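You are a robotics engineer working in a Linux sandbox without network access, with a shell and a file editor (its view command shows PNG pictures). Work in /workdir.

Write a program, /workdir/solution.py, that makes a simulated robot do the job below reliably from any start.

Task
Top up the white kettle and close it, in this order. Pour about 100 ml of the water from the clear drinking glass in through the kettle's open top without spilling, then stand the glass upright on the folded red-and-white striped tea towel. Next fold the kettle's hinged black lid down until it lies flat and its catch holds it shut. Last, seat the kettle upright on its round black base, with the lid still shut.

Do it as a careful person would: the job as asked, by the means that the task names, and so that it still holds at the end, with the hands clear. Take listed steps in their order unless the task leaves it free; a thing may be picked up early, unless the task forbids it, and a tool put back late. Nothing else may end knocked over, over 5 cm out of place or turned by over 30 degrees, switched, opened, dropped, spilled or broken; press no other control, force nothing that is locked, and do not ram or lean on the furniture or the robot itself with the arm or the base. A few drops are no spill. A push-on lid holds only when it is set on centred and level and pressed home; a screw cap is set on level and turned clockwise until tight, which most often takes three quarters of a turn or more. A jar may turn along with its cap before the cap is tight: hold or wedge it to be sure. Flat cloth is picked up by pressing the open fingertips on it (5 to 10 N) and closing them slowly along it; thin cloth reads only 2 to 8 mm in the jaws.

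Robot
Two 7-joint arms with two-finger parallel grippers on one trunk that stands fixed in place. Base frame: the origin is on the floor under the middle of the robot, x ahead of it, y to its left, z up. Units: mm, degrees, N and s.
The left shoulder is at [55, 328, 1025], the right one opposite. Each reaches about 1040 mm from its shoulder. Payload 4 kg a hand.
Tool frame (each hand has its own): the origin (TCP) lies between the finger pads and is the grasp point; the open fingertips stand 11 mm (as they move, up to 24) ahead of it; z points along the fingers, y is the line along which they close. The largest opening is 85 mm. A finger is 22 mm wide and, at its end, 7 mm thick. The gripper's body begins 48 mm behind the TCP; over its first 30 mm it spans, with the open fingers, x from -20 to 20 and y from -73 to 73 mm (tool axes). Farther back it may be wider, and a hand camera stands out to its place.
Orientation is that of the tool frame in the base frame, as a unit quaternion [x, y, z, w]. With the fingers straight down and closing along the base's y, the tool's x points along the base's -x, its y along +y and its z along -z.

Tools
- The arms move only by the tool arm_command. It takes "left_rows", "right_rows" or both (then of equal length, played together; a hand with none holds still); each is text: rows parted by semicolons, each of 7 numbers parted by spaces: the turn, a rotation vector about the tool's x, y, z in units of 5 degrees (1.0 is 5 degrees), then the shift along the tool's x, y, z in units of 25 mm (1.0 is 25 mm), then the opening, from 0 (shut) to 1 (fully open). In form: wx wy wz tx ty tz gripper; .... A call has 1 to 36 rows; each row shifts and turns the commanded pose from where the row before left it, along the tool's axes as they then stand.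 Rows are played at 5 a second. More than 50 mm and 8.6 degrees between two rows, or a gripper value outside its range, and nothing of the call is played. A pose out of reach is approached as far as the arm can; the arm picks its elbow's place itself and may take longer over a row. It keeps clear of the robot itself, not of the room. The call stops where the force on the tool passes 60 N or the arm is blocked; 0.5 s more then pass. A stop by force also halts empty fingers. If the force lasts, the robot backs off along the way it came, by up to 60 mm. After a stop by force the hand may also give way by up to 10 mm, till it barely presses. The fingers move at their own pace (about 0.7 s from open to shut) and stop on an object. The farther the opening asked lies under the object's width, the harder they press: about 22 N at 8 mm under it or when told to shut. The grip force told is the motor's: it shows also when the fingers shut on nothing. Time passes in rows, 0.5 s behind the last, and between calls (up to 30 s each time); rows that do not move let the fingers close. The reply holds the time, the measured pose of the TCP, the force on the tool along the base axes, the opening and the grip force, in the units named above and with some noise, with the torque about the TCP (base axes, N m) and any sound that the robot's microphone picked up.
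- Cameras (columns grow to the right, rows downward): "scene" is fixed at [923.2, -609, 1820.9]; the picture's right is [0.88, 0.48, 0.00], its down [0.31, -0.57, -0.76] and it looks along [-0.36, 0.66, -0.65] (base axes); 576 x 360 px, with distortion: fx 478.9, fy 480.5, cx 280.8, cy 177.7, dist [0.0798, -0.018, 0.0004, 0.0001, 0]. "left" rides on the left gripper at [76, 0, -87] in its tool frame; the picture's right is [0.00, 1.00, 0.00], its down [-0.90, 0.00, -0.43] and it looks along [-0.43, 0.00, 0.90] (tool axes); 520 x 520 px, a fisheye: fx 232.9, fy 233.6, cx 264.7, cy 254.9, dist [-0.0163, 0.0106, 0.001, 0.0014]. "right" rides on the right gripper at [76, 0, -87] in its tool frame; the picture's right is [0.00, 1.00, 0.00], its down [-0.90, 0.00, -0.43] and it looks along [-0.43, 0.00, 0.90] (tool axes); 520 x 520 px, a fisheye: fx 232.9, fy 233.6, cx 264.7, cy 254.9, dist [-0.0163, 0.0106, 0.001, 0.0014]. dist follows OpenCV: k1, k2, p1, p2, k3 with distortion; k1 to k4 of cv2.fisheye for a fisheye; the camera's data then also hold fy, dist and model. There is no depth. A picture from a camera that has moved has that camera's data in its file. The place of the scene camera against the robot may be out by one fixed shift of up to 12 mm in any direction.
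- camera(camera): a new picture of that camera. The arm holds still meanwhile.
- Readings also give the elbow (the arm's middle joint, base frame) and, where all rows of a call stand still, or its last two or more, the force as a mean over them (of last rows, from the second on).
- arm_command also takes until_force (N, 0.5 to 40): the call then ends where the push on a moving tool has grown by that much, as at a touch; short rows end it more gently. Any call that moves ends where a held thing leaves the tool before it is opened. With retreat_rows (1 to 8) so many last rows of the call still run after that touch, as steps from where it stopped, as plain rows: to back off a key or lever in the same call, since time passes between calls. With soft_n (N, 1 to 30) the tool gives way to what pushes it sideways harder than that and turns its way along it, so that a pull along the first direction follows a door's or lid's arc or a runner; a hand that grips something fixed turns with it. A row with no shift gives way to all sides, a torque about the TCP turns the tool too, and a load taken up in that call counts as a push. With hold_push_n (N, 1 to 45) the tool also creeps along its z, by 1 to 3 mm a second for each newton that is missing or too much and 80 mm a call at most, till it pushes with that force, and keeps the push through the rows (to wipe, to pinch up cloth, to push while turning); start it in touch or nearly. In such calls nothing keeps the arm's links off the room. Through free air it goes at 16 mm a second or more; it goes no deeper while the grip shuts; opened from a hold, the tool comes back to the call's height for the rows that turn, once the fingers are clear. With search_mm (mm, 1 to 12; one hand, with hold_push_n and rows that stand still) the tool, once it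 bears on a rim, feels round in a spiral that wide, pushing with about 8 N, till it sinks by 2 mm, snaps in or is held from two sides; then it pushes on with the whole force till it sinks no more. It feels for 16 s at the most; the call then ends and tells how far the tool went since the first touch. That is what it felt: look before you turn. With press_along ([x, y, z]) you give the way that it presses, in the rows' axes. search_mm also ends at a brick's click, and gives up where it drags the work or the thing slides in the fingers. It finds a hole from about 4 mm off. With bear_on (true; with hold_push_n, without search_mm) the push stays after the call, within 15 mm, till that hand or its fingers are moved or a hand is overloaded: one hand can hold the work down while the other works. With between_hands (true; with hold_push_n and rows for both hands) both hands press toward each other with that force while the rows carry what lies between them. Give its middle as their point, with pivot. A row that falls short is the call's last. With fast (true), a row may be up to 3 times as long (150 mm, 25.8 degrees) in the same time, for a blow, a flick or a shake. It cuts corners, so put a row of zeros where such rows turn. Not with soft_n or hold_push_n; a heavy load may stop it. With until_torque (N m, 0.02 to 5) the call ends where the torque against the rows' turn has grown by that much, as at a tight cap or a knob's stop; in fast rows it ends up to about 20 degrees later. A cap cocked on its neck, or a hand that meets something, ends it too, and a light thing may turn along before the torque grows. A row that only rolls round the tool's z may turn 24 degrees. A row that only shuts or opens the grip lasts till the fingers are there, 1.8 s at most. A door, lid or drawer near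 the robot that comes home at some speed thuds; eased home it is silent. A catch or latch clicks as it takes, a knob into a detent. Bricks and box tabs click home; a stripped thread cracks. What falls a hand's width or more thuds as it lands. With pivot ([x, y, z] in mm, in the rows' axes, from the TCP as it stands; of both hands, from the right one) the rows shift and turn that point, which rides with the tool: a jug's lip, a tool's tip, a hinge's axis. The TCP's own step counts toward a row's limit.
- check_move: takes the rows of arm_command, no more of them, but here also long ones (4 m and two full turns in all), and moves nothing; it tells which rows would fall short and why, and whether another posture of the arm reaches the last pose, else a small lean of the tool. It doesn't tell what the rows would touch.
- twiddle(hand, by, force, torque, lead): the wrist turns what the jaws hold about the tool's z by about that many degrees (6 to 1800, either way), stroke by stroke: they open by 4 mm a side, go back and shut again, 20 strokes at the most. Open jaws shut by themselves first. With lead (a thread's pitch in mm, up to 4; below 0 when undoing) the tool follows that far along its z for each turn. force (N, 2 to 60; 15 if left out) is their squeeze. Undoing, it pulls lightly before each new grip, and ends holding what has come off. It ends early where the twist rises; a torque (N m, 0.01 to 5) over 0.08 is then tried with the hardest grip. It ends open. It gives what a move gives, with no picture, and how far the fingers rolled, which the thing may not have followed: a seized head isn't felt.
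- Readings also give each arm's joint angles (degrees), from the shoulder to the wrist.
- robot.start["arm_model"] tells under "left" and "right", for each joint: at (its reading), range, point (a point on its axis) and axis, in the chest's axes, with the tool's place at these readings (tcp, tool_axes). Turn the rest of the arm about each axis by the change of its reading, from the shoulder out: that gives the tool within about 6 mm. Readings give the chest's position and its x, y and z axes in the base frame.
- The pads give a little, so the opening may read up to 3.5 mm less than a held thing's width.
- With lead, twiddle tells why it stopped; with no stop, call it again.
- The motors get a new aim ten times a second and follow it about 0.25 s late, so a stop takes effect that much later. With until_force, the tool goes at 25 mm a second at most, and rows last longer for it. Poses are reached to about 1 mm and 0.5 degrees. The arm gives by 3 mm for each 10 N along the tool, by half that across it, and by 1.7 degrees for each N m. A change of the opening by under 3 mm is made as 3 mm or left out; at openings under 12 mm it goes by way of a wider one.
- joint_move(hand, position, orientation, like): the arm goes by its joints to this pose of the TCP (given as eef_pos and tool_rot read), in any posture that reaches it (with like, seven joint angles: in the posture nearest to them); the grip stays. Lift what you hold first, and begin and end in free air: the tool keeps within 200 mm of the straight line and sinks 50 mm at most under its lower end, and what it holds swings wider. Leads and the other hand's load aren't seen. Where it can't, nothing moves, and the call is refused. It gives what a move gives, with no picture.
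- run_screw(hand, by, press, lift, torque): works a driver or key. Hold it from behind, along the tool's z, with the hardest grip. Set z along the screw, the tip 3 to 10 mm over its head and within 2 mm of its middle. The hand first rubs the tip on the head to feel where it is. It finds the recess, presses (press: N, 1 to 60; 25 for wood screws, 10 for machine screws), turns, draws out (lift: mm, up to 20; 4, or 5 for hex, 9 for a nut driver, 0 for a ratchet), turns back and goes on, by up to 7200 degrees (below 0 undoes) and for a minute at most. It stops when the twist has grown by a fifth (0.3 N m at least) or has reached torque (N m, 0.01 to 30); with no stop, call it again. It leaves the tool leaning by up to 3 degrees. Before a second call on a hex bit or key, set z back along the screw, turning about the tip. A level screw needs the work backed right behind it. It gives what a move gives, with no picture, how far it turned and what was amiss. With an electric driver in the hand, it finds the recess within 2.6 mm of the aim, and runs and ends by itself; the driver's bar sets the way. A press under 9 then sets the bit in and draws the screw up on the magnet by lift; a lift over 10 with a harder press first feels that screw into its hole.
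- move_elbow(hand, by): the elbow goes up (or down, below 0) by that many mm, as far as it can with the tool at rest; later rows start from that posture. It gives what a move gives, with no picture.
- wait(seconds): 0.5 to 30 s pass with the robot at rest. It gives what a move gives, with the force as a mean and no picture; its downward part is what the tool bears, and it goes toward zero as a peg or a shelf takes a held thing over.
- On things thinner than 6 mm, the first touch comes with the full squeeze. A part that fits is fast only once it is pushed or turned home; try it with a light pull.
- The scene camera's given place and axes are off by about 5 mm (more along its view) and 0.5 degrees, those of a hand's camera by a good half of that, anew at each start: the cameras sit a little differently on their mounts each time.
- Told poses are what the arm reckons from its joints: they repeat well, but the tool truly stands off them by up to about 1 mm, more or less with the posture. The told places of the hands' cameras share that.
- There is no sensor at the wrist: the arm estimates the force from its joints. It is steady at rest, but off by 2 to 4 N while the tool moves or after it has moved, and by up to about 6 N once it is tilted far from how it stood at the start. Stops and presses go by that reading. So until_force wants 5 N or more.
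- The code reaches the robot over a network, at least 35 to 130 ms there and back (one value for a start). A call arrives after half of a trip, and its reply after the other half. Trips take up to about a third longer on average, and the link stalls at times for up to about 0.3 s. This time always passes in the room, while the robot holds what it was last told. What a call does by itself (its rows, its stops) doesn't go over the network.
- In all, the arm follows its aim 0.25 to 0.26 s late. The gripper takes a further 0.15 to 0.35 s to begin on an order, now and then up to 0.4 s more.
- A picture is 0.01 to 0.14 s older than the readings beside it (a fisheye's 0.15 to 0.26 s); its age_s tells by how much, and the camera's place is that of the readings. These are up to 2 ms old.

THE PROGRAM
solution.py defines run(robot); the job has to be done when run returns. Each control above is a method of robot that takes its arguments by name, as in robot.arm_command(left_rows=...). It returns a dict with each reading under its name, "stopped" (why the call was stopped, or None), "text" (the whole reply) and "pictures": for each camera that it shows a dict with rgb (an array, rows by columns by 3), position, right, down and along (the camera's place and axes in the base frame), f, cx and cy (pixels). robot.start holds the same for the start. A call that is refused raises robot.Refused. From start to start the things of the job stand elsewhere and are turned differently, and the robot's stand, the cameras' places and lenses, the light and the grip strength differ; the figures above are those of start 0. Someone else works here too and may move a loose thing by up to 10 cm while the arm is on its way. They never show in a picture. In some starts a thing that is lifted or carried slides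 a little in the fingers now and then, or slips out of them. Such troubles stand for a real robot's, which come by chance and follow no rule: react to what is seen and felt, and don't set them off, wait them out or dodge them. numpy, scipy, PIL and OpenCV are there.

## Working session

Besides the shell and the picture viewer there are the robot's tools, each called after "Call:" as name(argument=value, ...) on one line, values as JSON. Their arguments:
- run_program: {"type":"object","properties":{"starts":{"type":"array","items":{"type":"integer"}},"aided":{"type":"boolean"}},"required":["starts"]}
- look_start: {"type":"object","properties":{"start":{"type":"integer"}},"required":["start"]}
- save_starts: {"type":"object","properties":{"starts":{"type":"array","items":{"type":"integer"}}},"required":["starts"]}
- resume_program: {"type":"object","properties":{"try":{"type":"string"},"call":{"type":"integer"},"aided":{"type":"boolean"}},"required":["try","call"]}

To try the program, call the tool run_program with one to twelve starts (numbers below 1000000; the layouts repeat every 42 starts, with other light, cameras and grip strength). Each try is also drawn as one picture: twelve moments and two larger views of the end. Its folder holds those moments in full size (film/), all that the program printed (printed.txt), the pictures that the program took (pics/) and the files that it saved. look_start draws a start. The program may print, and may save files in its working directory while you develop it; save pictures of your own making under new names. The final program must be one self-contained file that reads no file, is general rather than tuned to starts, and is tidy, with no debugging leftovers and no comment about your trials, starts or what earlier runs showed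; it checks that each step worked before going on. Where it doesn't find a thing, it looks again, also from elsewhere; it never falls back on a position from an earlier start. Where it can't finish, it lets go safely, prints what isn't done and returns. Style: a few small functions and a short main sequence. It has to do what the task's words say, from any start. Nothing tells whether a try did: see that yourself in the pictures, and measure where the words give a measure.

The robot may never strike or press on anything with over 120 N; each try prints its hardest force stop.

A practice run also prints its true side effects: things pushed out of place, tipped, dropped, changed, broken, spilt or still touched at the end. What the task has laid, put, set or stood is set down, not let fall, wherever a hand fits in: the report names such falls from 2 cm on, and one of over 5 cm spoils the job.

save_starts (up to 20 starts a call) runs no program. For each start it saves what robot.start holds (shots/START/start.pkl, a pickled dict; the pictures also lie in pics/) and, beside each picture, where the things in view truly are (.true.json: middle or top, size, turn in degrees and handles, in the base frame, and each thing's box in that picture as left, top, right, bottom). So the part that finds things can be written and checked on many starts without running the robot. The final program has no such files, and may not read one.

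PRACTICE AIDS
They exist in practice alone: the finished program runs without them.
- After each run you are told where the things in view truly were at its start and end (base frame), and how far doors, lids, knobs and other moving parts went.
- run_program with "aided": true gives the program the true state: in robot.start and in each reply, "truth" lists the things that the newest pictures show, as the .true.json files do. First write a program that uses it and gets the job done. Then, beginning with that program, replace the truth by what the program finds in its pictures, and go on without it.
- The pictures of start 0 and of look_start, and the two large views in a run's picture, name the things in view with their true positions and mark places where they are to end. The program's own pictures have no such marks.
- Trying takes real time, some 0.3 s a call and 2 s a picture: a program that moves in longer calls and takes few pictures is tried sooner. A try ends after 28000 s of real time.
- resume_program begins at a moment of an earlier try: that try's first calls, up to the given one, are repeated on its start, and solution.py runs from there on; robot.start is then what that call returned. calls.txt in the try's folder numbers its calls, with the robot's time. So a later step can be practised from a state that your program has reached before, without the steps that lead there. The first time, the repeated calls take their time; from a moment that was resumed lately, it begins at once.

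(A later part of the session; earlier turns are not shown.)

```bash
cd /workdir/dev; cat p4.py
```

```text
# ---------------------------------------------------------------- the steps

PORTION = 100.0


def overlook(arm, middle):
    """Raise the arm over the worktop; gives three pictures from its hand and one of the scene."""
    raised, views, pictures = arm.pose, overview(arm, middle), []
    raised[:3, 3] = arm.shoulder + 300 * heading(bearing(raised[:3, 3] - arm.shoulder)) + 255 * UP
    arm.go([raised])
    arm.unwind(arm.postures(views[0][None], 0, np.zeros(7))[0])
    for view in views:
        arm.go([view])
        pictures.append(arm.look())
    return [hand for hand, _ in pictures] + [pictures[-1][1]]


def calibrate(arm, pictures, plane):
    """Learn from the granite how the cameras sit and show colours; gives the corrected pictures and the bare granite."""
    errors = camera_errors(pictures, plane)
    kinds = [0, 0, 0, 1]
    pictures = [Picture(picture.data, picture.body, errors[kind]) for picture, kind in zip(pictures, kinds)]
    bare = bare_worktop(pictures[:3], plane)
    spots = plane[bare][None, ::7]
    colours = [picture.sample(cv2.blur(picture.colour, (7, 7)), spots)[picture.sees(spots, NO_SPHERES)] for picture in pictures]
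    learnt = [(errors[0], np.median(np.vstack(colours[:3]), 0)), (errors[1], np.median(colours[3], 0))]
    arm.cameras = dict(zip(arm.cameras, learnt))
    return [Picture(picture.data, picture.body, *learnt[kind]) for picture, kind in zip(pictures, kinds)], bare


def find_all(arm, world, pictures, middle):
    """Find the things; while some are hidden, look behind the kettle and around the worktop."""
    for turn in (0, 60, -60, 180):
        if discover(pictures, world):
            return
        kettle = world.get("kettle", pose(middle))[:3, 3]
        spot = kettle + 160 * heading(bearing(kettle - pictures[0].eye) + turn) + 40 * UP
        if turn and set(SEEN) - set(world) <= set(BYSTANDERS):
            return
        print(' again', end='')
        if go_to(arm, world, view_plans(world, spot)) is not None:
            pictures.append(arm.look()[0])
    raise Unfinished("not all things can be found")


def survey(robot):
    """Choose the arm that is nearer to the work, and find the walls and the things."""
    middle = worktop_middle(Picture(robot.start["pictures"]["scene"]))
    arm, idle = sorted((Arm(robot, hand) for hand in ("left", "right")),
                       key=lambda arm: np.linalg.norm(arm.shoulder - middle))
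    arm.other = idle
    plane = middle + grid(*[np.arange(-600, 600, 2.5)] * 2, [0])[:, :, 0]
    pictures, bare = calibrate(arm, overlook(arm, middle), plane)
    normals, distances = find_walls(plane, bare, arm.shoulder)
    tiles = plane[::24, ::24].reshape(-1, 3)
    tiles = tiles[(cKDTree(plane[bare][::5]).query(tiles)[0] < 240) & np.all(tiles @ normals.T < distances + 10, 1)]
    idle_limbs = line([*idle.chain(idle.joints)[1][1:], idle.pose[:3, 3]], 25)
    own_body = np.vstack([idle_limbs[:, None] + 5.5 * STAR, MAST[:, None] + 4 * STAR]).reshape(-1, 3)
    world = World((normals, distances), own_body, tiles)
    find_all(arm, world, pictures, middle)
    footprints = np.vstack([placed(world[name], SHAPES[name]) for name in world if name not in BYSTANDERS])
    world.walls = normals, np.maximum(distances, np.max(footprints @ normals.T, 0) + 2)
    world.found = dict(world)
    return arm, world


def travel(arm, world, plan, lean):
    """Go to the plan's start; if need be, the empty hand first unwinds its wrist high over the worktop."""
    room, start = Room(arm, world, (), arm.load, arm.width), (arm.pose, arm.lean)
    legs = room.route(start, arm.joints, plan, lean)
    if not legs and not arm.load:
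        yaw = bearing(world["kettle"][:3, 3] + world["towel"][:3, 3] - 2 * arm.shoulder)
        rests = {bend: arm.senses * [yaw, 8, 0, 90, 0, bend, 0] for bend in (-20, 20)}
        for rest in rests.values():
            legs = legs or room.route((arm.chain(rest)[0], 0), rest, plan, lean)
            if legs:
                break
        rising = legs and room.route(start, arm.joints, [arm.chain(rests[np.copysign(20, arm.joints[5])])[0]], 0)
        if not rising:
            print(' cannot', end='')
            return False
        print(' unwind', end='')
        for leg in rising:
            arm.take(*leg)
        arm.unwind(rests[np.copysign(20, arm.joints[5])])
        arm.take([arm.chain(rest)[0]], [rest])
    for leg in legs or ():
        arm.take(*leg)
    print(' cannot' if legs is None else '', end='')
    return legs is not None


def go_to(arm, world, plans, touched=(), to_hold=None):
    """Go to the start of the best plan that can be reached; gives its key, or None."""
    room = Room(arm, world, touched, arm.load or to_hold, arm.width)
    for key, lean in itertools.islice(ranked(room, plans, arm.pose), 12):
        with contextlib.suppress(arm.robot.Refused):
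            if travel(arm, world, plans[key], lean):
                return key
    return None


def look_for(arm, world, name):
    """Search for a thing from several places around the one where it was last seen."""
    for spot in world[name][:3, 3] + ring(120, 40, 4):
        if go_to(arm, world, view_plans(world, spot, arm.load)) is not None:
            if observe(arm, world, name):
                return
            score, place = search(arm.look(), world, name, world.tiles)
            if score > 1.2 * SEEN[name]:
                world[name] = place
                return
    raise Unfinished(f"the {name} cannot be found")


def approach(arm, world, name, planner, touching=True, to_hold=None):
    """Go to the start of the best plan and look at the thing from there; plan anew if something has moved."""
    for attempt in range(5):
        key, before = go_to(arm, world, planner(), (name,) * touching, to_hold), world.but()
        if key is None:
            raise NoWay(f"there is no clear way to the {name}")
        if not observe(arm, world, name) and not attempt and not arm.hooks:
            look_for(arm, world, name)
        elif all(apart(before[other], world[other])[0] < 15 for other in before if other != arm.holding):
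            plans = planner()
            if key in plans:
                return key, plans[key]
    raise Unfinished(f"the {name} does not stay in its place")


def inspect(arm, world, name):
    approach(arm, world, name, lambda: view_plans(world, world[name][:3, 3] + 20 * UP), touching=False)


def arrange_kettle(arm, world, score):
    """Slide and turn the kettle, stroke by stroke, if that makes room for the steps to come."""
    for _ in range(8):
        stroke = next_stroke(arm, world, score)
        if stroke is None:
            return
        print(' arrange', np.round([apart(stroke, np.eye(4))[0], turn_of(stroke)[2]]), end='')
        arm.grip(PINCH_OPENING)
        try:
            _, plan = approach(arm, world, "kettle", lambda: pinch_plans(world, world["kettle"] @ stroke))
        except NoWay:
            return
        arm.follow(plan[:2], 15, until_force=15)
        if apart(arm.pose, plan[1])[0] < 5 and 3 < arm.grip(0) < 28:
            arm.guide(plan[1:-1])
            world["kettle"] = world["kettle"] @ stroke
            plan.reverse()
        arm.grip(PINCH_OPENING)
        arm.go(plan[:1], 15)
        observe(arm, world, "kettle")


def set_down(arm, expected):
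    """Lower the tool until it bears at the expected height, or again and again above it."""
    for _ in range(3):
        arm.follow([pose(-8 * UP) @ expected], 3, until_force=8)
        if arm.pose[2, 3] < expected[2, 3] + 3:
            return
    print(' down %.1f' % (arm.pose[2, 3] - expected[2, 3]), end='')


def take_glass(arm, world):
    """Lift the glass; if it slides in the fingers as it comes up, set it down and take it anew."""
    unhindered = {pitch: glass_score(arm, world.but(kettle=pose(-1000 * UP)), pitch) for pitch in GLASS_GRIPS}
    pitch = max(GLASS_GRIPS, key=lambda pitch: unhindered[pitch] - pitch / 3)
    arrange_kettle(arm, world, lambda world: min(pour_score(arm, world, pitch),
                                                 ENOUGH + glass_score(arm, world, pitch) - unhindered[pitch]))
    arm.grip(OPEN)
    inspect(arm, world, "glass")
    for attempt in range(4):
        _, plan = approach(arm, world, "glass", lambda: take_plans(world, glass_grip(pitch)))
        arm.go(plan[:2], 12)
        arm.load, arm.first_grip, world.fill = ("glass", glass_grip(pitch)), glass_grip(pitch), 0
        arm.taken_from = arm.pose @ arm.first_grip
        arm.grip(0)
        if arm.holds():
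            arm.follow(plan[2:], 6)
        if arm.holds():
            observe(arm, world)
            if apart(arm.load[1], arm.first_grip)[0] < 12 or attempt > 1:
                return
            print(' regrasp', end='')
            set_down(arm, arm.taken_from @ np.linalg.inv(arm.load[1]))
        world["glass"], arm.load = arm.taken_from, None
        arm.grip(OPEN)
        arm.go(plan[:1], 15)
    raise Unfinished("the glass cannot be held")


def pour(arm, world):
    """Gauge the water, tilt the glass as far as keeps all but the portion, gauge again and top up if need be."""
    if not arm.load:
        take_glass(arm, world)
    (yaw, side), plan = approach(arm, world, "kettle", lambda: pour_plans(world, arm.load[1]), False)
    if arm.heard_click or not world.lid_angle:
        raise Unfinished("the kettle's lid is not open")

    def tilt(end, step):
        start = np.degrees(np.arccos(min((arm.pose @ arm.load[1])[2, 2], 1)))
        tilts = np.linspace(start, end, 2 + int(abs(end - start) / step))[1:]
        arm.glide([pouring(world, arm.load[1], yaw, side, angle) for angle in tilts], 20)

    def gauge(*tilts):
        for angle in tilts:
            tilt(angle, 6)
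            track_load(arm, world, arm.look())
        return VOLUMES[world.fill.argmax()]

    try:
        left = gauge(0, 15, 30)
        aim = world.to_keep = world.to_keep or max(left - PORTION, 15)
        for _ in range(3):
            if left < world.to_keep + 10:
                break
            print(' water %.0f' % left, end='')
            tilt(tilt_to_keep(aim), 2)
            arm.call("wait", seconds=2)
            world.fill = -np.abs(VOLUMES - world.to_keep)
            left = gauge(30, 10, 20, 30)
            print(' -> %.0f' % left, end='')
            aim -= left - world.to_keep
    finally:
        tilt(0, 6)
    arm.go(plan[:1], 20)
    if abs(left - world.to_keep) > 25:
        raise Unfinished(f"{PORTION + world.to_keep - left:.0f} ml were poured")


def stand_glass(arm, world):
    if not arm.load:
        take_glass(arm, world)
    _, plan = approach(arm, world, "towel", lambda: stand_plans(world, arm.load[1]))
    arm.go(plan[:2], 15)
    set_down(arm, plan[2])
    world["glass"], arm.load = pose([*(arm.pose @ arm.load[1])[:2, 3], WORKTOP + TOWEL_TOP]), None
    arm.grip(OPEN)
    arm.go(plan[3:], 12)
    if not observe(arm, world, "glass"):
        inspect(arm, world, "glass")
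    if apart(world["glass"], world["towel"])[0] > 55:
        raise Unfinished("the glass does not stand on the towel")
    world.done_with = "glass", "towel"


def seat_scores(arm, world):
    return {side: seat_score(arm, world, kettle_grip(side))[0] for side in (1, -1)}


def draw_base(arm, world):
    """Draw the base a little nearer, if the arm is too weak to hold the kettle over it."""
    if max(seat_scores(arm, world).values()) < 0 and apart(world["base"], world.found["base"])[0] < 10:
        pull = 35 * heading(bearing(arm.shoulder - world["base"][:3, 3]))
        print(' draw', end='')
        arm.grip(0)
        with contextlib.suppress(NoWay):
            arm.go(approach(arm, world, "base", lambda: draw_plans(world, pull))[1], 5)
            world["base"] = pose(pull) @ world["base"]
            observe(arm, world, "base")


def best_side(arm, world):
    """Make the kettle ready for shutting and lifting, and tell from which side to hook its handle."""
    draw_base(arm, world)
    seats = seat_scores(arm, world)

    def carry_score(world, side):
        return min(hook_score(arm, world, side), ENOUGH + seats[side] - max(seats.values()))

    print(' seats', np.round(list(seats.values())), end='')
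    arrange_kettle(arm, world, lambda world: min(lid_score(arm, world), max(carry_score(world, side) for side in seats)))
    return max(seats, key=lambda side: carry_score(world, side))


def shut_lid(arm, world):
    """Push the lid down until its catch clicks and it is seen to stay flat."""
    best_side(arm, world)
    arm.grip(0)
    for _ in range(3):
        _, plan = approach(arm, world, "kettle", lambda: lid_plans(world))
        arm.follow(plan[:-2], 12)
        set_down(arm, plan[-2])
        arm.go(plan[-1:])
        world.lid_angle = 0 if arm.heard_click else world.lid_angle
        observe(arm, world, "kettle")
        if arm.heard_click and not world.lid_angle:
            return
    if world.lid_angle:
        raise Unfinished("the lid does not stay shut")


def hook_kettle(arm, world, side):
    """Hook the handle and lift the kettle; tells whether its weight is on the hand."""
    arm.grip(OPEN)
    inspect(arm, world, "kettle")
    grip = kettle_grip(side)
    _, plan = approach(arm, world, "kettle", lambda: {side: hook_plan(world, side)}, to_hold=("kettle", grip))
    arm.go(plan[:2], 12)
    unloaded, arm.taken_from = arm.weight, world["kettle"]
    arm.go(plan[2:3], 5)
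    arm.grip(HOOK_OPENING)
    arm.load = "kettle", grip @ pose((-5, 9 * side, 4), (side, 3, 2 * side))
    arm.go([pose(22 * UP) @ plan[2]], 4)
    print(' lift %.0f' % (arm.weight - unloaded), end='')
    if arm.weight - unloaded < 8:
        arm.go(plan[2:3], 4)
        return False
    arm.go(plan[3:], 6)
    observe(arm, world)
    return True


def off_centre(world):
    return np.hypot(*(world["kettle"] - world["base"])[:2, 3])


def lower_kettle(arm, world):
    """Bring the kettle down into the base; go up and down again while its cord draws the base aside."""
    short = seat_score(arm, world, arm.load[1])[1]
    print(' short', short, end='')
    yaw, plan = approach(arm, world, "base", lambda: seat_plans(arm, world, arm.load[1], short))
    arm.go(plan[:2], 6)
    for attempt in range(4):
        if attempt:
            arm.follow([pose(14 * UP) @ arm.pose], 3)
        observe(arm, world, "base")
        if short:
            arm.follow(seat_plans(arm, world, arm.load[1], short)[yaw][2:3], 3)
            observe(arm, world, "base")
        plan = seat_plans(arm, world, arm.load[1], short)[yaw]
        arm.follow([plan[2], pose(-1 * UP) @ plan[3]], 2)
        observe(arm, world, "base")
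        print(' off', (world["kettle"] - world["base"])[:3, 3], 'F%.0f' % arm.weight, end='')
        if off_centre(world) < 6:
            return


def unhook(arm, world):
    """Let the kettle stand where it is, and draw the hand out of its handle."""
    side = min((1, -1), key=lambda side: apart(kettle_grip(side), arm.load[1])[1])
    kettle = arm.pose @ arm.load[1]
    arm.follow([pose(-5 * UP) @ arm.pose], 3)
    arm.load, arm.opening = None, OPEN
    world["kettle"] = pose([*kettle[:2, 3], WORKTOP], bearing(kettle[:3, 0]) * UP)
    world["kettle"][2, 3] += BASE_FLOOR * (off_centre(world) < 40)
    away, low = hook_plan(world, side)[:2]
    arm.go([low, low, away], 6)
    observe(arm, world, "kettle")


def seat_kettle(arm, world):
    arm.grip(OPEN)
    inspect(arm, world, "base")
    for _ in range(3):
        if hook_kettle(arm, world, best_side(arm, world)):
            lower_kettle(arm, world)
        unhook(arm, world)
        inspect(arm, world, "kettle")
        observe(arm, world, "base")
        print(' final', (world["kettle"] - world["base"])[:2, 3], end='')
        if world.lid_angle:
            shut_lid(arm, world)
        if off_centre(world) < 10:
            return
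    raise Unfinished("the kettle does not sit on its base")


def let_go(arm, world):
    """Put a load back where it came from or, failing that, down where it is; then back off and look."""
    if arm.load and arm.holds():
        place = arm.pose @ arm.load[1]
        place = pose([*place[:2, 3], WORKTOP], bearing(place[:3, 0]) * UP)
        for spot in (arm.taken_from, place):
            down = spot @ np.linalg.inv(arm.load[1])
            if go_to(arm, world, {"back": [pose(60 * UP) @ down, down]}, ("base",)):
                break
        arm.follow([pose(10 * UP) @ down], 5, until_force=20)
        set_down(arm, down)
    if arm.hooks:
        return unhook(arm, world)
    if arm.load:
        world["glass"], arm.load = pose([*(arm.pose @ arm.load[1])[:2, 3], WORKTOP]), None
    arm.grip(max(arm.opening, PINCH_OPENING) if arm.width < 50 else OPEN)
    arm.follow([pose(30 * UP) @ arm.pose @ pose(-70 * UP)], 10)
    observe(arm, world)


def attempt(step, arm, world):
    """Do a step, with a second go after trouble. Tells whether it is done."""
    for _ in range(2):
        try:
            step(arm, world)
            return True
        except (Unfinished, arm.robot.Refused) as trouble:
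            print(f"Trouble: {trouble}.")
            with contextlib.suppress(Unfinished, arm.robot.Refused):
                let_go(arm, world)
    return False


STEPS = {pour: "pouring the water", stand_glass: "standing the glass on the towel",
         shut_lid: "shutting the lid", seat_kettle: "seating the kettle on its base"}


def run(robot):
    to_do = list(STEPS)
    try:
        arm, world = survey(robot)
        while to_do and attempt(to_do[0], arm, world):
            del to_do[0]
    except (Unfinished, robot.Refused) as trouble:
        print(f"Trouble: {trouble}.")
    print("Not done: " + ", ".join(STEPS[step] for step in to_do) + "." if to_do else "All done.")
```

```bash
cd /workdir/dev; cat p2a.py p2b.py p2c.py p2d.py
```

```text
# ---------------------------------------------------------------- pictures

FISHEYE_ANGLE = 1.09
NO_SPHERES = np.zeros((0, 4))


def hidden(eye, points, spheres):
    """Whether each point lies behind one of the spheres."""
    rays, centres = points - eye, spheres[:, :3] - eye
    along = unit(rays) @ centres.T
    touching = np.sqrt(np.abs(np.sum(centres ** 2, 1) - spheres[:, 3] ** 2))
    return np.any((touching < along) & (along < np.linalg.norm(rays, axis=-1, keepdims=True)), -1)


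class Picture:
    """A picture with its camera's pose; the spheres of the robot's own body may block its view."""

    def __init__(self, data, body=NO_SPHERES, error=np.zeros(6), granite=0):
        self.data, self.granite = data, granite
        self.told = pose(data["position"])
        self.told[:3, :3] = np.column_stack([data["right"], data["down"], data["along"]])
        self.camera = self.told @ pose(error[:3], error[3:])
        self.eye = self.camera[:3, 3]
        self.body = body[np.linalg.norm(body[:, :3] - self.eye, axis=1) > body[:, 3]]
        self.colour = np.log(cv2.GaussianBlur(data["rgb"].astype(np.float32), (0, 0), 0.7) + 25)
        self.light = self.colour.mean(2)

    def project(self, points):
        x, y, z = np.moveaxis((points - self.eye) @ self.camera[:3, :3], -1, 0)
        k, off_axis = self.data["dist"], np.hypot(x, y) + 1e-9
        if self.data["model"] == "fisheye":
            angle = np.arctan2(off_axis, z)
            radius = np.where(angle < FISHEYE_ANGLE, angle * np.polyval([*k[::-1], 1], angle ** 2), 9)
        else:
            slope = np.minimum(off_axis / np.maximum(z, 1e-6), 1.5)
            radius = slope * np.polyval([k[4], k[1], k[0], 1], slope ** 2)
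        return np.stack([self.data["cx"] + self.data["f"] * radius * x / off_axis,
                         self.data["cy"] + self.data["fy"] * radius * y / off_axis], -1)

    def sample(self, image, points):
        """The image's values where rows of points appear; zero outside it."""
        return cv2.remap(image, self.project(points).astype(np.float32), None, cv2.INTER_LINEAR)

    def sees(self, points, spheres):
        """Whether each point is in the picture, and behind neither the robot nor one of the spheres."""
        pixels = self.project(points)
        inside = np.all((pixels > 3) & (pixels < np.subtract(self.light.shape[::-1], 4)), -1)
        return inside & ~hidden(self.eye, points, np.vstack([self.body, spheres]))

    def speckle(self):
        """How strongly each place is speckled like the granite, which reads about 1."""
        xx, yy, xy = (cv2.Sobel(self.light, -1, *order) for order in ((2, 0), (0, 2), (1, 1)))
        spots = cv2.medianBlur(np.clip(400 * np.sqrt(np.abs(xx * yy - xy * xy)), 0, 255).astype(np.uint8), 11)
        return spots.astype(np.float32) / np.percentile(spots, 96)

    def traits(self):
        """Brightness, redness and blueness of each place against the granite's, and its speckle."""
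        red, green, blue = np.moveaxis(cv2.GaussianBlur(self.colour, (0, 0), 1.5) - self.granite, -1, 0)
        return np.dstack([green, red - green, blue - green, self.speckle])

    def coolness(self):
        return 3 * (self.traits[..., 2] - self.traits[..., 1])

def worktop_middle(scene):
    """The middle of the granite around the reddest patch, which is the towel."""
    plane = grid(np.arange(0, 1300, 5), np.arange(-1200, 1200, 5), [WORKTOP])[:, :, 0]
    _, redness, blueness, speckle = np.moveaxis(scene.sample(scene.traits, plane), -1, 0)
    granite = cv2.blur(speckle, (11, 11)) > 0.45
    red = cv2.blur(redness + np.minimum(blueness, 0), (21, 21)) * (cv2.blur(1.0 * granite, (61, 61)) > 0.15)
    towel = plane.reshape(-1, 3)[red.argmax()]
    return plane[granite & (np.linalg.norm(plane - towel, axis=2) < 550)].mean(0)


def overview(arm, middle):
    """Three tool poses high over the worktop that look at it from different sides."""
    yaw, distance = bearing(middle - arm.shoulder), np.hypot(*(middle - arm.shoulder)[:2])
    point = middle - 150 * heading(yaw) + 400 * UP
    pitch = np.interp(distance, [550, 770], [68, 45])
    return [tool(point + 80 * side * heading(yaw + 90), yaw + 10 * side, pitch, -40 * side) for side in (0, -1, 1)]


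def grain(picture, plane):
    """The fine pattern that the picture shows on the worktop's plane, with unit contrast."""
    flat = picture.sample(picture.light, plane)
    fine = cv2.GaussianBlur(flat, (0, 0), 1) - cv2.GaussianBlur(flat, (0, 0), 3)
    speckled = picture.sample(picture.speckle, plane) > 0.3
    return speckled * np.clip(fine / np.sqrt(cv2.GaussianBlur(fine ** 2, (0, 0), 3) + 1e-4), -2, 2)


def matches(first, second, plane):
    """Places on the plane where the two pictures show the same patch of granite."""
    a, b = grain(first, plane), grain(second, plane)
    pairs = []
    for row, column in itertools.product(range(26, len(a) - 26, 14), repeat=2):
        fit = cv2.matchTemplate(b[row - 26:row + 27, column - 26:column + 27],
                                a[row - 10:row + 11, column - 10:column + 11], cv2.TM_CCOEFF_NORMED)
        if fit.max() > 0.65 and np.sum(fit > 0.5 * fit.max()) < 22:
            fine = cv2.resize(fit, None, fx=9, fy=9, interpolation=cv2.INTER_CUBIC)
            shift = (np.array(np.unravel_index(fine.argmax(), fine.shape)) - 148) / 9
            pairs.append([plane[row, column], plane[row, column] + (plane[1, 1] - plane[0, 0]) * [*shift, 0]])
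    return np.reshape(pairs, (-1, 2, 3))


def camera_errors(pictures, plane):
    """How the hand's and the scene's camera sit off their told places: so that all views of the granite agree."""
    found = [(views, matches(*views, plane)) for views in itertools.combinations(pictures, 2)]

    def on_worktop(picture, points, errors):
        error = errors[:6] if picture.data["model"] == "fisheye" else errors[6:]
        camera = picture.told @ pose(error[:3], error[3:])
        rays = placed(camera @ np.linalg.inv(picture.told), points) - camera[:3, 3]
        return (camera[:3, 3] + rays * (WORKTOP - camera[2, 3]) / rays[:, 2:])[:, :2]

    def misfit(errors):
        gaps = [on_worktop(a, pairs[:, 0], errors) - on_worktop(b, pairs[:, 1], errors) for (a, b), pairs in found]
        return np.r_[np.vstack(gaps).ravel(), errors / np.repeat([3, 0.3, 9, 0.5], 3)]

    rough = least_squares(misfit, np.zeros(12), loss="cauchy", f_scale=5).x
    return least_squares(misfit, rough, loss="cauchy", f_scale=0.7).x.reshape(2, 6)


def bare_worktop(pictures, plane):
    """Where on the plane two pictures agree on the granite's pattern."""
    grains = [grain(picture, plane) for picture in pictures]
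    agreement = np.max([cv2.blur(a * b, (15, 15)) for a, b in itertools.combinations(grains, 2)], 0)
    return cv2.morphologyEx((agreement > 0.4).astype(np.uint8), cv2.MORPH_OPEN, np.ones((15, 15), np.uint8)) > 0


def find_walls(plane, bare, shoulder):
    """The worktop's two long edges that meet at a right angle away from the robot, as normals and distances."""
    normals = ring(1, 0, 720)
    outline = plane[bare & ~binary_erosion(bare, border_value=1)] @ normals.T
    edges = np.percentile(plane[bare][::9] @ normals.T, 98, axis=0) + np.arange(0, 60, 2)[:, None]
    votes = np.array([np.exp(-((outline - edge) / 6) ** 2).sum(0) for edge in edges])
    length, distance = votes.max(0), edges[votes.argmax(0), np.arange(len(normals))]
    length[normals @ shoulder > distance] = 0
    corner = np.argmax(length + np.roll(length, 180))
    walls = [wall for wall in (corner, corner - 180) if length[wall] > 20]
    return normals[walls], distance[walls]

# ---------------------------------------------------------------- finding the things
# An edge is three rows: a point, the way from it to the brighter side, and the surface's normal. It shows
# where the view grazes that surface; a border between colours has a zero normal and shows from all sides.

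def round_edges(profile, bright=1, step=6):
    """The outline of a round surface; the profile gives radius, height and the normal's rise."""
    return np.vstack([np.stack([ring(r, z, 48), -bright * normals, normals], 1) for r, z, rise in line(profile, step)
                      for normals in [ring(*heading(rise)[:2], 48)]])


def border(points, toward_bright):
    return np.stack(np.broadcast_arrays(points, toward_bright, 0.0), 1)


def bar_edges(curve, radius):
    """The outline of a dark bar that bends in the xz plane."""
    across = np.cross(unit(np.gradient(curve, axis=0)), [0, 1, 0])
    normals = np.vstack([x * across + [0, y, 0] for x, y, _ in ring(1, 0, 48)])
    return np.stack([np.tile(curve, (48, 1)) + radius * normals, normals, normals], 1)


def moved(transform, edges):
    return edges @ transform[:3, :3].T + np.outer([1, 0, 0], transform[:3, 3])


# For each thing: its traits in a picture, how much they vary, and the outline of what has these traits.
LOOKS = {"kettle": ((0.6, -0.09, 0.05, 0.05), (0.3, 0.06, 0.05, 0.2),
                    [(75, 13.5, -70), (78.5, 20, 0), (77.5, 45, 3), (74, 80, 6), (62, 188, 6)]),
         "towel": ((0, 0.5, 0.03, 0), (9, 0.25, 0.1, 9), [(88, 14, -80), (88, 16, 80)]),
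         "base": ((-0.5, -0.07, 0.07, 0.1), (0.18, 0.04, 0.03, 0.2), [(88, 0, -80), (89.5, 2, 0), (89, 21, 0), (87, 23, 80)]),
         "bottle": ((0.55, -0.33, 0.13, 0), (0.4, 0.1, 0.06, 9), [(30, 0, -80), (31, 3, 0), (31, 135, 0), (18, 165, 80)]),
         "tin": ((-0.1, -0.22, -0.12, 0), (0.4, 0.08, 0.07, 9), [(36, 0, -80), (37, 3, 0), (37, 72, 0)]),
         "glass": ((0.07, -0.08, 0.04, 0.45), (0.14, 0.03, 0.025, 0.2), [(32, 3, -80), (34, 6, 0), (37, 58, 0), (36, 60, 80)])}
ROUND = ("glass", "base")
BY_CHANCE = 0.08
LEAST_CONTRAST = {"kettle": 0.17, "towel": 0.45, "base": 0.12, "glass": 0.07}


def kettle_edges(lid_angle):
    lid = round_edges([(57.5, -3, -90), (58.5, -1, 0), (57.5, 1, 55), (35, 7, 75), (15, 10, 85)], -1)
    handle = line([(70, 0, 180), (100, 0, 180), (117, 0, 173), (124, 0, 156), (128.5, 0, 71), (120, 0, 51),
                   (100, 0, 42), (85, 0, 42)], 5)
    out = ring(1, 0, 72)
    mouth = out * np.interp(out[:, :1], [-1, -0.97, -0.87], [71, 63, 55.5]) + KETTLE_TOP * UP
    gauge = line([(77.5, 0, 40), (74, 0, 80), (67, 0, 143)], 4)
    return np.vstack([round_edges(LOOKS["kettle"][2], step=4), border(mouth, out), bar_edges(handle, 10.3),
                      moved(lid_frame(lid_angle) @ pose((-61.5, 0, 0)), lid[lid[:, 0, 0] > -44]),
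                      *(moved(pose(turn=(9.6 * side - 102) * UP), border(gauge, (0, side, 0))) for side in (1, -1))])


def colour_edges(name):
    """The edges of what has the thing's colour; the tin has it only on its label."""
    outline = round_edges(LOOKS[name][2])
    return np.vstack([outline, border(ring(37, 75, 48), -UP)]) if name == "tin" else outline


def exact_edges(name, lid_angle):
    """The edges by which a thing is placed exactly, each kind under the name of the image that shows it."""
    if name == "kettle":
        return {"light": kettle_edges(lid_angle)}
    if name == "towel":
        hem = line([(80, -72, 13), (80, 72, 13)], 18)
        return {"coolness": np.vstack([moved(pose(turn=yaw * UP), border(hem, (depth, 0, 0)))
                                       for yaw in (0, 90, 180, 270) for depth in range(3, 24, 4)])}
    dark = outline = LOOKS[name][2]
    if name == "glass":
        dark = [(38.4 + 1.4 * x, GLASS_TOP + 1.4 * y, bearing((x, y)) % 360) for x, y, _ in ring(1, 0, 12)]
    return {"light": round_edges(dark, -1), "coolness": round_edges(outline, 2.2)}


def blockers(world, fitted):
    """Spheres inside the kettle and the glass, which hide what lies behind them."""
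    lid = placed(lid_frame(world.lid_angle), np.vstack([ring(38, 4, 9), ring(12, 4, 3)]) - [60, 0, 0])
    inside = {"kettle": np.vstack([[(0, 0, 45, 72), (0, 0, 75, 71), (0, 0, 105, 68), (0, 0, 136, 60)],
                                   np.insert(HANDLE[::2], 3, 8, axis=1), np.insert(lid, 3, 12, axis=1)]),
              "glass": np.array([(0, 0, 20, 33), (0, 0, 45, 35)]) * (fitted != "glass")}
    return np.vstack([NO_SPHERES] + [carried(world[name], inside[name]) for name in inside if name in world])


def likeness(picture, name):
    """How much each place of the picture looks like the thing, from 0 to 1."""
    traits, spread, _ = LOOKS[name]
    return cv2.blur(np.exp(-np.sum(((picture.traits - traits) / spread) ** 2, 2) / 2), (5, 5)) / 2


def small_moves(axes, sizes, about=np.zeros(3)):
    """All moves with these sizes in mm along the axes 0 to 2, and at 100 mm from the axes 3 to 5 about those."""
    moves = np.array(list(itertools.product(sizes, repeat=len(axes)))) @ np.eye(6)[list(axes)]
    return np.array([pose(about + move[:3], 0.57 * move[3:]) for move in moves]) @ pose(-about)


class Fit:
    """Tells how well poses of a thing lay its edges on those in the pictures; a rough fit goes by its colour."""

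    def __init__(self, pictures, world, name, rough=False):
        self.name, self.world = name, world
        if rough:
            self.layers = [(colour_edges(name), picture, likeness(picture, name)) for picture in pictures]
        else:
            self.layers = [(edges, picture, getattr(picture, kind))
                           for kind, edges in exact_edges(name, world.lid_angle).items() for picture in pictures]

    def in_view(self, place):
        """The layers, each with only those edges that show of a thing at the place."""
        spheres = blockers(self.world.but(**{self.name: place}), self.name)
        for edges, picture, image in self.layers:
            points, _, normals = moved(place, edges).swapaxes(0, 1)
            shown = np.abs(np.sum(unit(points - picture.eye) * normals, 1)) < 0.065
            shown[shown] = picture.sees(points[shown], spheres)
            if shown.any():
                yield edges[shown], picture, image

    def scores(self, start, moves, blur):
        """The contrast along the edges in view, for each of the small moves in the thing's own frame."""
        total = np.zeros(len(moves))
        for edges, picture, image in self.in_view(start):
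            pixel = np.linalg.norm(placed(start, edges[:, 0]) - picture.eye, axis=1, keepdims=True) / picture.data["f"]
            across = np.hypot(blur, pixel) * edges[:, 1]
            bright, dark = (picture.sample(image, placed(start @ moves, edges[:, 0] + side * across)) for side in (1, -1))
            total += np.sum(np.tanh(2 * (bright - dark)) - BY_CHANCE, 1)
        return total

    def due(self, place):
        """The least score that a thing at the place would have."""
        return LEAST_CONTRAST[self.name] * sum(len(edges) for edges, _, _ in self.in_view(place))

    def best(self, start, moves, blur, anchor=None):
        """The best score and pose of the moves; each mm from the anchor costs a point."""
        scores, places = self.scores(start, moves, blur), start @ moves
        if anchor is not None:
            scores -= np.linalg.norm((places - anchor) * [70, 70, 70, 1], axis=(1, 2))
        return scores.max(), places[scores.argmax()]

    def refine(self, start, hanging=False):
        """Climb to the best pose near the start; gives its score too. Only a hanging thing may tilt or rise."""
        place, axes = start, range(6) if hanging else (0, 1) if self.name in ROUND else (0, 1, 5)
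        for step in (4, 2, 1, 0.5):
            moves = small_moves(axes, [0, step, -step], hanging * np.array([50, 0, 130]))
            for _ in range(5):
                (score, place), last = self.best(place, moves, max(0.7 * step, 1), start), place
                if np.allclose(place, last):
                    break
        return score, place

    def settle(self, start):
        """The best score and pose of a standing thing within some 20 mm of the start, turned any way."""
        step = 1.5 if self.name == "glass" else 4
        place = self.best(start, small_moves((0, 1), np.arange(-21, 22, step)), 0.7 * step)[1]
        if self.name in ROUND:
            return self.refine(place)
        moves = small_moves((0, 1), (0, 4, -4))
        turns = best_first(self.best(place @ pose(turn=yaw * UP), moves, 3) for yaw in np.arange(0, 360, 3.75))
        return best_first(self.refine(place) for _, place in turns[:3])[0]


def best_first(found):
    return sorted(found, key=lambda scored: -scored[0])


def candidates(pictures, world, name, tiles, count):
    """The places on the tiles, squares of 60 mm, where the outline of the thing's colour shows best."""
    fit, moves = Fit(pictures, world, name, rough=True), small_moves((0, 1), np.arange(-25, 26, 10))
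    blur, found = 0.27 * LOOKS[name][2][1][0], []
    for score, place in best_first(fit.best(pose(tile), moves, blur) for tile in tiles):
        if len(found) < count and all(apart(place, other)[0] > 3 * blur for _, other in found):
            found.append((score, place))
    return found


# ---------------------------------------------------------------- keeping track

SEEN = {"kettle": 120, "towel": 60, "base": 18, "bottle": 45, "tin": 30, "glass": 30}
BYSTANDERS = ("bottle", "tin")
NEARBY = grid(*[np.arange(-120, 121, 60)] * 2, [0]).reshape(-1, 3)


def search(pictures, world, name, tiles, *guesses):
    """The best score and pose of a standing thing on the tiles or near the guesses; a bystander's is rough."""
    found = candidates(pictures, world, name, tiles, 3)
    if name not in BYSTANDERS:
        found = best_first(map(Fit(pictures, world, name).settle, [*guesses, *(place for _, place in found)]))
    return found[0]


def discover(pictures, world):
    """Place the things by these pictures, a bystander even if little of it shows. Tells whether all were plain."""
    plain = True
    for name, least in SEEN.items():
        score, place = search(pictures, world, name, world.tiles)
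        plain &= score > least
        if score > (2 if name in BYSTANDERS else least):
            world[name] = place
    return plain


def follow_up(pictures, world, name):
    """The pose of a thing at its known place or, if that shows empty, nearby; None if it does not show."""
    fit = Fit(pictures, world, name)
    score, place = fit.refine(world[name])
    if score < fit.due(place) - 5:
        guesses = [pose(shift) @ place for shift in 0.7 * NEARBY] if name in ROUND else [place]
        score, place = search(pictures, world, name, place[:3, 3] + NEARBY, *guesses)
    return place if score > max(SEEN[name], fit.due(place)) else None


def spot_bystander(pictures, world, name):
    score, place = search(pictures, world, name, world[name][:3, 3] + NEARBY if name in world else world.tiles)
    if score > SEEN[name] and (name not in world or apart(place, world[name])[0] > 25):
        world[name] = place


def read_lid(pictures, world):
    """The lid's angle, open or shut; it takes clear signs to change the last one."""
    def score(angle):
        trial = world.but()
        trial.lid_angle = angle
        return Fit(pictures, trial, "kettle").best(world["kettle"], np.eye(4)[None], 2)[0] + 40 * (angle == world.lid_angle)

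    return max((0, LID_OPEN), key=score)


def fit_rim(picture, glass):
    """The pose of the held glass, which may have slid along its axis, from the dark line of its rim."""
    lines = np.tanh(3 * cv2.morphologyEx(picture.light, cv2.MORPH_BLACKHAT, np.ones((11, 11))))
    lines, rim = cv2.GaussianBlur(lines, (0, 0), 1), ring(38.3, GLASS_TOP, 120)
    slides = np.array([pose(shift) for shift in itertools.product(range(-7, 8), range(-3, 4), range(-45, 26))])
    for moves in (slides, *[small_moves((0, 1, 2, 4), np.arange(-1, 1.1, 0.5), GLASS_TOP * UP)] * 3):
        places = glass @ moves
        glass = places[picture.sample(lines, placed(places, rim)).sum(1).argmax()]
    return glass


BOWL = np.array([(31.5, 8.0), (37.2, GLASS_TOP)])
CAPACITY = 333.0
VOLUMES = np.arange(5.0, 300.0)
LIP_HEAD = 3.5


def volume_under(glass, levels):
    """The ml that the glass holds up to each level."""
    radii, heights = np.linspace(*BOWL, 85).T
    dry = glass[2, 3] + heights * glass[2, 2] - np.reshape(levels, (-1, 1))
    dry = np.clip(dry / np.hypot(radii * np.hypot(*glass[2, :2]), 0.6), -1, 1)
    return CAPACITY * np.average(np.arccos(dry) - dry * np.sqrt(1 - dry ** 2), 1, radii ** 2) / np.pi


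def tilt_to_keep(volume):
    """The tilt at which that much stays in the glass; the flow ends with the water a little over the lip."""
    tilts = np.arange(90, 20, -2)
    kept = [volume_under(pose(turn=(0, tilt, 0)) @ pose(-BOWL[1, 0] * heading(0) - GLASS_TOP * UP), LIP_HEAD)[0]
            for tilt in tilts]
    return np.interp(volume, kept, tilts)


def fill_scores(picture, glass):
    """For each volume, how well the far edge of its surface shows; the water is darker and cooler than the air."""
    low, high = (placed(glass, ring(radius, height, 96)) for radius, height in BOWL)
    levels = np.arange(low[:, 2].min(), high[:, 2].min(), 0.25)
    part = (levels[:, None] - low[:, 2]) / (high - low)[:, 2]
    shore, up = low + part[..., None] * (high - low), 1.3 * unit(high - low)
    far = np.sum(unit(shore - picture.eye) * unit(high - high.mean(0)), -1) > 0.25
    contrast = sum(np.tanh(3 * (picture.sample(image, shore + up) - picture.sample(image, shore - up)))
                   for image in (picture.light, -picture.coolness))
    return np.interp(VOLUMES, volume_under(glass, levels), np.sum(contrast * (far & (0 < part) & (part < 0.93)), 1))


def track_load(arm, world, pictures):
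    """Correct the held thing's place in the hand; a look at the glass also tells of its fill."""
    name, grip = arm.load
    if name == "glass":
        if not arm.holds():
            raise Unfinished("the glass has slipped from the hand")
        world[name] = fit_rim(pictures[0], arm.pose @ arm.first_grip)
        world.fill = world.fill + fill_scores(pictures[0], world[name])
    else:
        fit, hook = Fit(pictures, world, name), np.array([118, 0, 168])
        swings = [arm.pose @ grip @ turned(np.eye(4), part * np.array([-3, 0, 7]), hook) for part in (0, 1, -1)]
        world[name] = best_first(fit.refine(swing, hanging=True) for swing in swings)[0][1]
    arm.load = name, np.linalg.inv(arm.pose) @ world[name]


def observe(arm, world, target=None):
    """Look, and correct the places of the load, the target and whatever has been moved. Tells if the target showed."""
    pictures, shown = arm.look(), False
    if arm.load:
        track_load(arm, world, pictures)
    for name in LEAST_CONTRAST:
        if name == target or name not in (arm.holding, *world.done_with):
            place = follow_up(pictures, world, name)
            if place is not None and (name == target or apart(place, world[name])[0] > 20):
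                world[name] = place
                shown |= name == target
    for name in BYSTANDERS:
        spot_bystander(pictures, world, name)
    if shown and target == "kettle":
        world.lid_angle = read_lid(pictures, world)
    return shown
```

```bash
cd /workdir/dev; cat devw.py aid.py a1.py xr.py ed.py; ls ../runs | tail -12
```

```text
# dev helpers: true world of a saved start
def true_poses(T):
    W={}
    if 'kettle' in T:
        k=T['kettle']; c=np.array(k['centre'][:2]+[0.])-33*heading(k['yaw']); c[2]=k['foot_top_z'][0] if k['tilt']==0 else k['centre'][2]-98
        W['kettle']=pose(c,k['yaw']*UP); lid=T.get('kettle lid')
        if k['tilt'] and lid and lid['centre'][2]-k['centre'][2]<115:
            d=(np.array(lid['centre'])-k['centre'])@W['kettle'][:3,:3]; ty=np.degrees(np.arctan2(d[0],d[2])-np.arctan2(4.7-33,101)); tx=-np.degrees(np.arctan2(d[1],101))
            K=pose(k['centre'],k['yaw']*UP)@pose(turn=(tx,ty,0)); W['kettle']=K@pose((-33,0,-98))
    for a,b in (('glass','drinking glass'),('towel','folded tea towel'),('base','kettle base'),('bottle','bottle of washing-up liquid'),('tin','empty condensed milk tin')):
        if b in T:
            t=T[b]; c=t.get('centre') or t['top']; W[a]=pose(list(c[:2])+[c[2]-46 if a=='glass' else WORKTOP],t['yaw']*UP*(a=='towel'))
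    return W
def idle_points(arm):
    tool_pose,points=arm.chain(arm.joints)
    spine=line([*points[1:],tool_pose[:3,3]],25)
    return np.vstack([spine[:,None]+5.5*STAR,MAST[:,None]+4*STAR]).reshape(-1,3)

# ---- dev harness: logging, and comparing perception with the truth
import pickle,sys,traceback,time
np.set_printoptions(precision=1,suppress=True,linewidth=200)
LOG=[]; TRACE=[]; TRUTH={}; META={}; FRESH=set()
class Proxy:
    def __init__(s,robot): s._r=robot; s.start=robot.start; s.Refused=robot.Refused; s.n=0; s.last=robot.start; s.note(robot.start)
    def note(s,r):
        for t in r.get('truth',[]): TRUTH.setdefault(t['name'],{}).update(t); FRESH.add(t['name'])
    def __getattr__(s,name):
        def call(**k):
            try: r=getattr(s._r,name)(**k); s.n+=1
            except s.Refused as e: print(' REFUSED',str(e)[:200],np.array(k.get('like',0)),end=''); raise
            if name=='camera':
                if k['camera']!='scene': FRESH.clear()
                s.note(r); st=[f.name for f in traceback.extract_stack()]
                LOG.append(dict(where=[x for x in st if x in globals() and x not in('run','look','_real','_observe')],n=s.n,cam=k['camera'],pic=r['pictures'][k['camera']],truth=r.get('truth'),all=copy.deepcopy(TRUTH),last={a:b for a,b in s.last.items() if a not in('pictures','truth')}))
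            elif name!='check_move':
                s.last=r; TRACE.append((s.n,name,{a:b for a,b in r.items() if a not in('pictures','truth')}))
                if 'heard' in r['text']: print(' [%d'%s.n,[l for l in r['text'].split('\n') if 'heard' in l][0][7:40]+']',end='')
            return r
        return call
LIMIT={'kettle':5,'glass':5,'base':6,'towel':22,'bottle':20,'tin':20}
def compare(world,names):
    W=true_poses(TRUTH)
    for n in names:
        if n in W and n in world:
            e,a=np.hypot(*(world[n]-W[n])[:2,3]),apart(world[n],W[n])[1]
            if e>LIMIT[n] or (n=='kettle' and a>4): print(' ERR%d %s %.0f'%(len(LOG)-2,n[:2],e)+('/%.0f'%a if n=='kettle' else ''),end='')
_observe=observe
def observe(arm,world,target=None):
    before=world.but(); load=arm.load; shown=_observe(arm,world,target)
    for l in LOG[-2:]: l.update(name=target,load=load,before=(dict(before),before.lid_angle),after=(dict(world),world.lid_angle),grip=arm.load)
    if target and not shown: print(' UNSEEN%d'%(len(LOG)-2),target[:2],end='')
    moved_=[n for n in before if n!=arm.holding and apart(before[n],world[n])[0]>15]
    for n in moved_: print(' MOVED%d %s %.0f'%(len(LOG)-2,n[:2],apart(before[n],world[n])[0]),end='')
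    if before.lid_angle!=world.lid_angle: print(' LID%.0f'%world.lid_angle,end='')
    if TRUTH: compare(world,{target,*moved_,arm.holding if not arm.hooks or world['kettle'][2,3]<960 else None})
    return shown
_survey=survey
def survey(robot):
    arm,world=_survey(robot); META.update(hand=arm.hand,walls=world.walls,cameras=arm.cameras,idle=world.own_body,world=dict(world),tiles=world.tiles,middle=worktop_middle(Picture(robot.start["pictures"]["scene"])))
    n,d=world.walls; print('%s w%d'%(arm.hand[0],len(d)),end='')
    if len(d)==2:
        for nm,ex in(('bottle',(551,98)),('tin',(452,76))):
            if nm not in world or np.abs(d-n@world[nm][:3,3]-ex).max()>20: print(' ODD',nm,nm in world and d-n@world[nm][:3,3],end='')
    compare(world,['kettle','glass','base','towel']); return arm,world
_real=run
def run(robot):
    t=time.process_time()
    try: _real(Proxy(robot))
    except Exception as e: print(' FAILED',repr(e)[:130],[(f.name,f.lineno) for f in traceback.extract_tb(sys.exc_info()[2])][2:][-4:],end='')
    if 'kettle base' in TRUTH:
        W=true_poses(TRUTH); print(' END',(W['kettle']-W['base'])[:2,3],'z',TRUTH['kettle']['centre'][2]-1025,'tilt',TRUTH['kettle']['tilt'],end='')
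    print(' cpu%.0f'%(time.process_time()-t))
    META['trace']=TRACE; META['start']={k:v for k,v in robot.start.items()}
    pickle.dump((META,LOG),open('log.pkl','wb'))
from ds import *
D=load_run('039_start4200')
idx=[i for i,l in enumerate(D.L) if i%2==0 and l['where'][0]=='shut_lid' and 'approach' not in l['where']]
for i in [idx[0]-4]+idx[:3]:
    w=world_at(D,i,'after'); a=arm_at(D,D.L[i]['last']); a.opening=38; K=w['kettle']
    seats = {side: seat_score(a, w, kettle_grip(side))[0] for side in (1, -1)}
    print(i,K[:2,3],'%.0f'%bearing(K[:3,0]),seats)
    for turn in range(-165,166,30):
        w2=w.but(kettle=K@pose(turn=turn*UP)); print('  %d:%.0f,%.0f,%.0f'%(turn,lid_score(a,w2),hook_score(a,w2,1),hook_score(a,w2,-1)),end='')
    print('\n  pinch',[(t,round(Room(a,w,('kettle',),opening=38).best_score(pinch_plans(w,K@pose(turn=t*UP))))) for t in (-60,-45,-30,30,45,60)])
D=load_run('039_start4211'); i=len(D.L)-2; w=world_at(D,i,'after'); a=arm_at(D,D.L[i]['last']); print({n:w[n][:2,3] for n in w},[hook_score(a,w,s) for s in(1,-1)], a.pose[:3,3],a.joints)
for s in (1,-1):
    room=Room(a,w,('kettle',),('kettle',kettle_grip(s)),85); pl={s:hook_plan(w,s)}; print(room.scores(pl[s]),list(ranked(room,pl,a.pose)))
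    r2=Room(a,w,(),None,85); print([r2.leg((pl[s][0],l),(pl[s][0],l))[2].min() for l in LEANS])
def restore(robot,run,i,when='after',opening=OPEN):
    M,L=pickle.load(open('/workdir/runs/%s/log.pkl'%run,'rb')); st=dict(M['start']); st.update(robot.start); robot.start=st
    arm=Arm(robot,M['hand']); arm.other=Arm(robot,'left' if M['hand']=='right' else 'right'); arm.cameras=M['cameras']; arm.opening=opening
    world=World(M['walls'],M['idle'],M['tiles']); world.update(L[i][when][0]); world.lid_angle=L[i][when][1]; world.found=M['world']; arm.load=L[i]['grip']; arm.first_grip=glass_grip(15)
    META.update({k:v for k,v in M.items() if k not in('trace','start')}); return arm,world
def sub(f,*pairs):
    s=open(f).read()
    for a,b in zip(pairs[::2],pairs[1::2]):
        assert s.count(a)==1,(f,s.count(a),a); s=s.replace(a,b)
    open(f,'w').write(s)
def cut(f,a,b,new):
    s=open(f).read(); i=s.index(a); j=s.index(b,i+1) if b else len(s); open(f,'w').write(s[:i]+new+s[j:])
040_start4209
041_start4208
042_start4200
042_start4208
042_start4209
042_start4211
042_start4213
042_start4216
042_start4217
042_start4218
042_start4219
042_start4221
```

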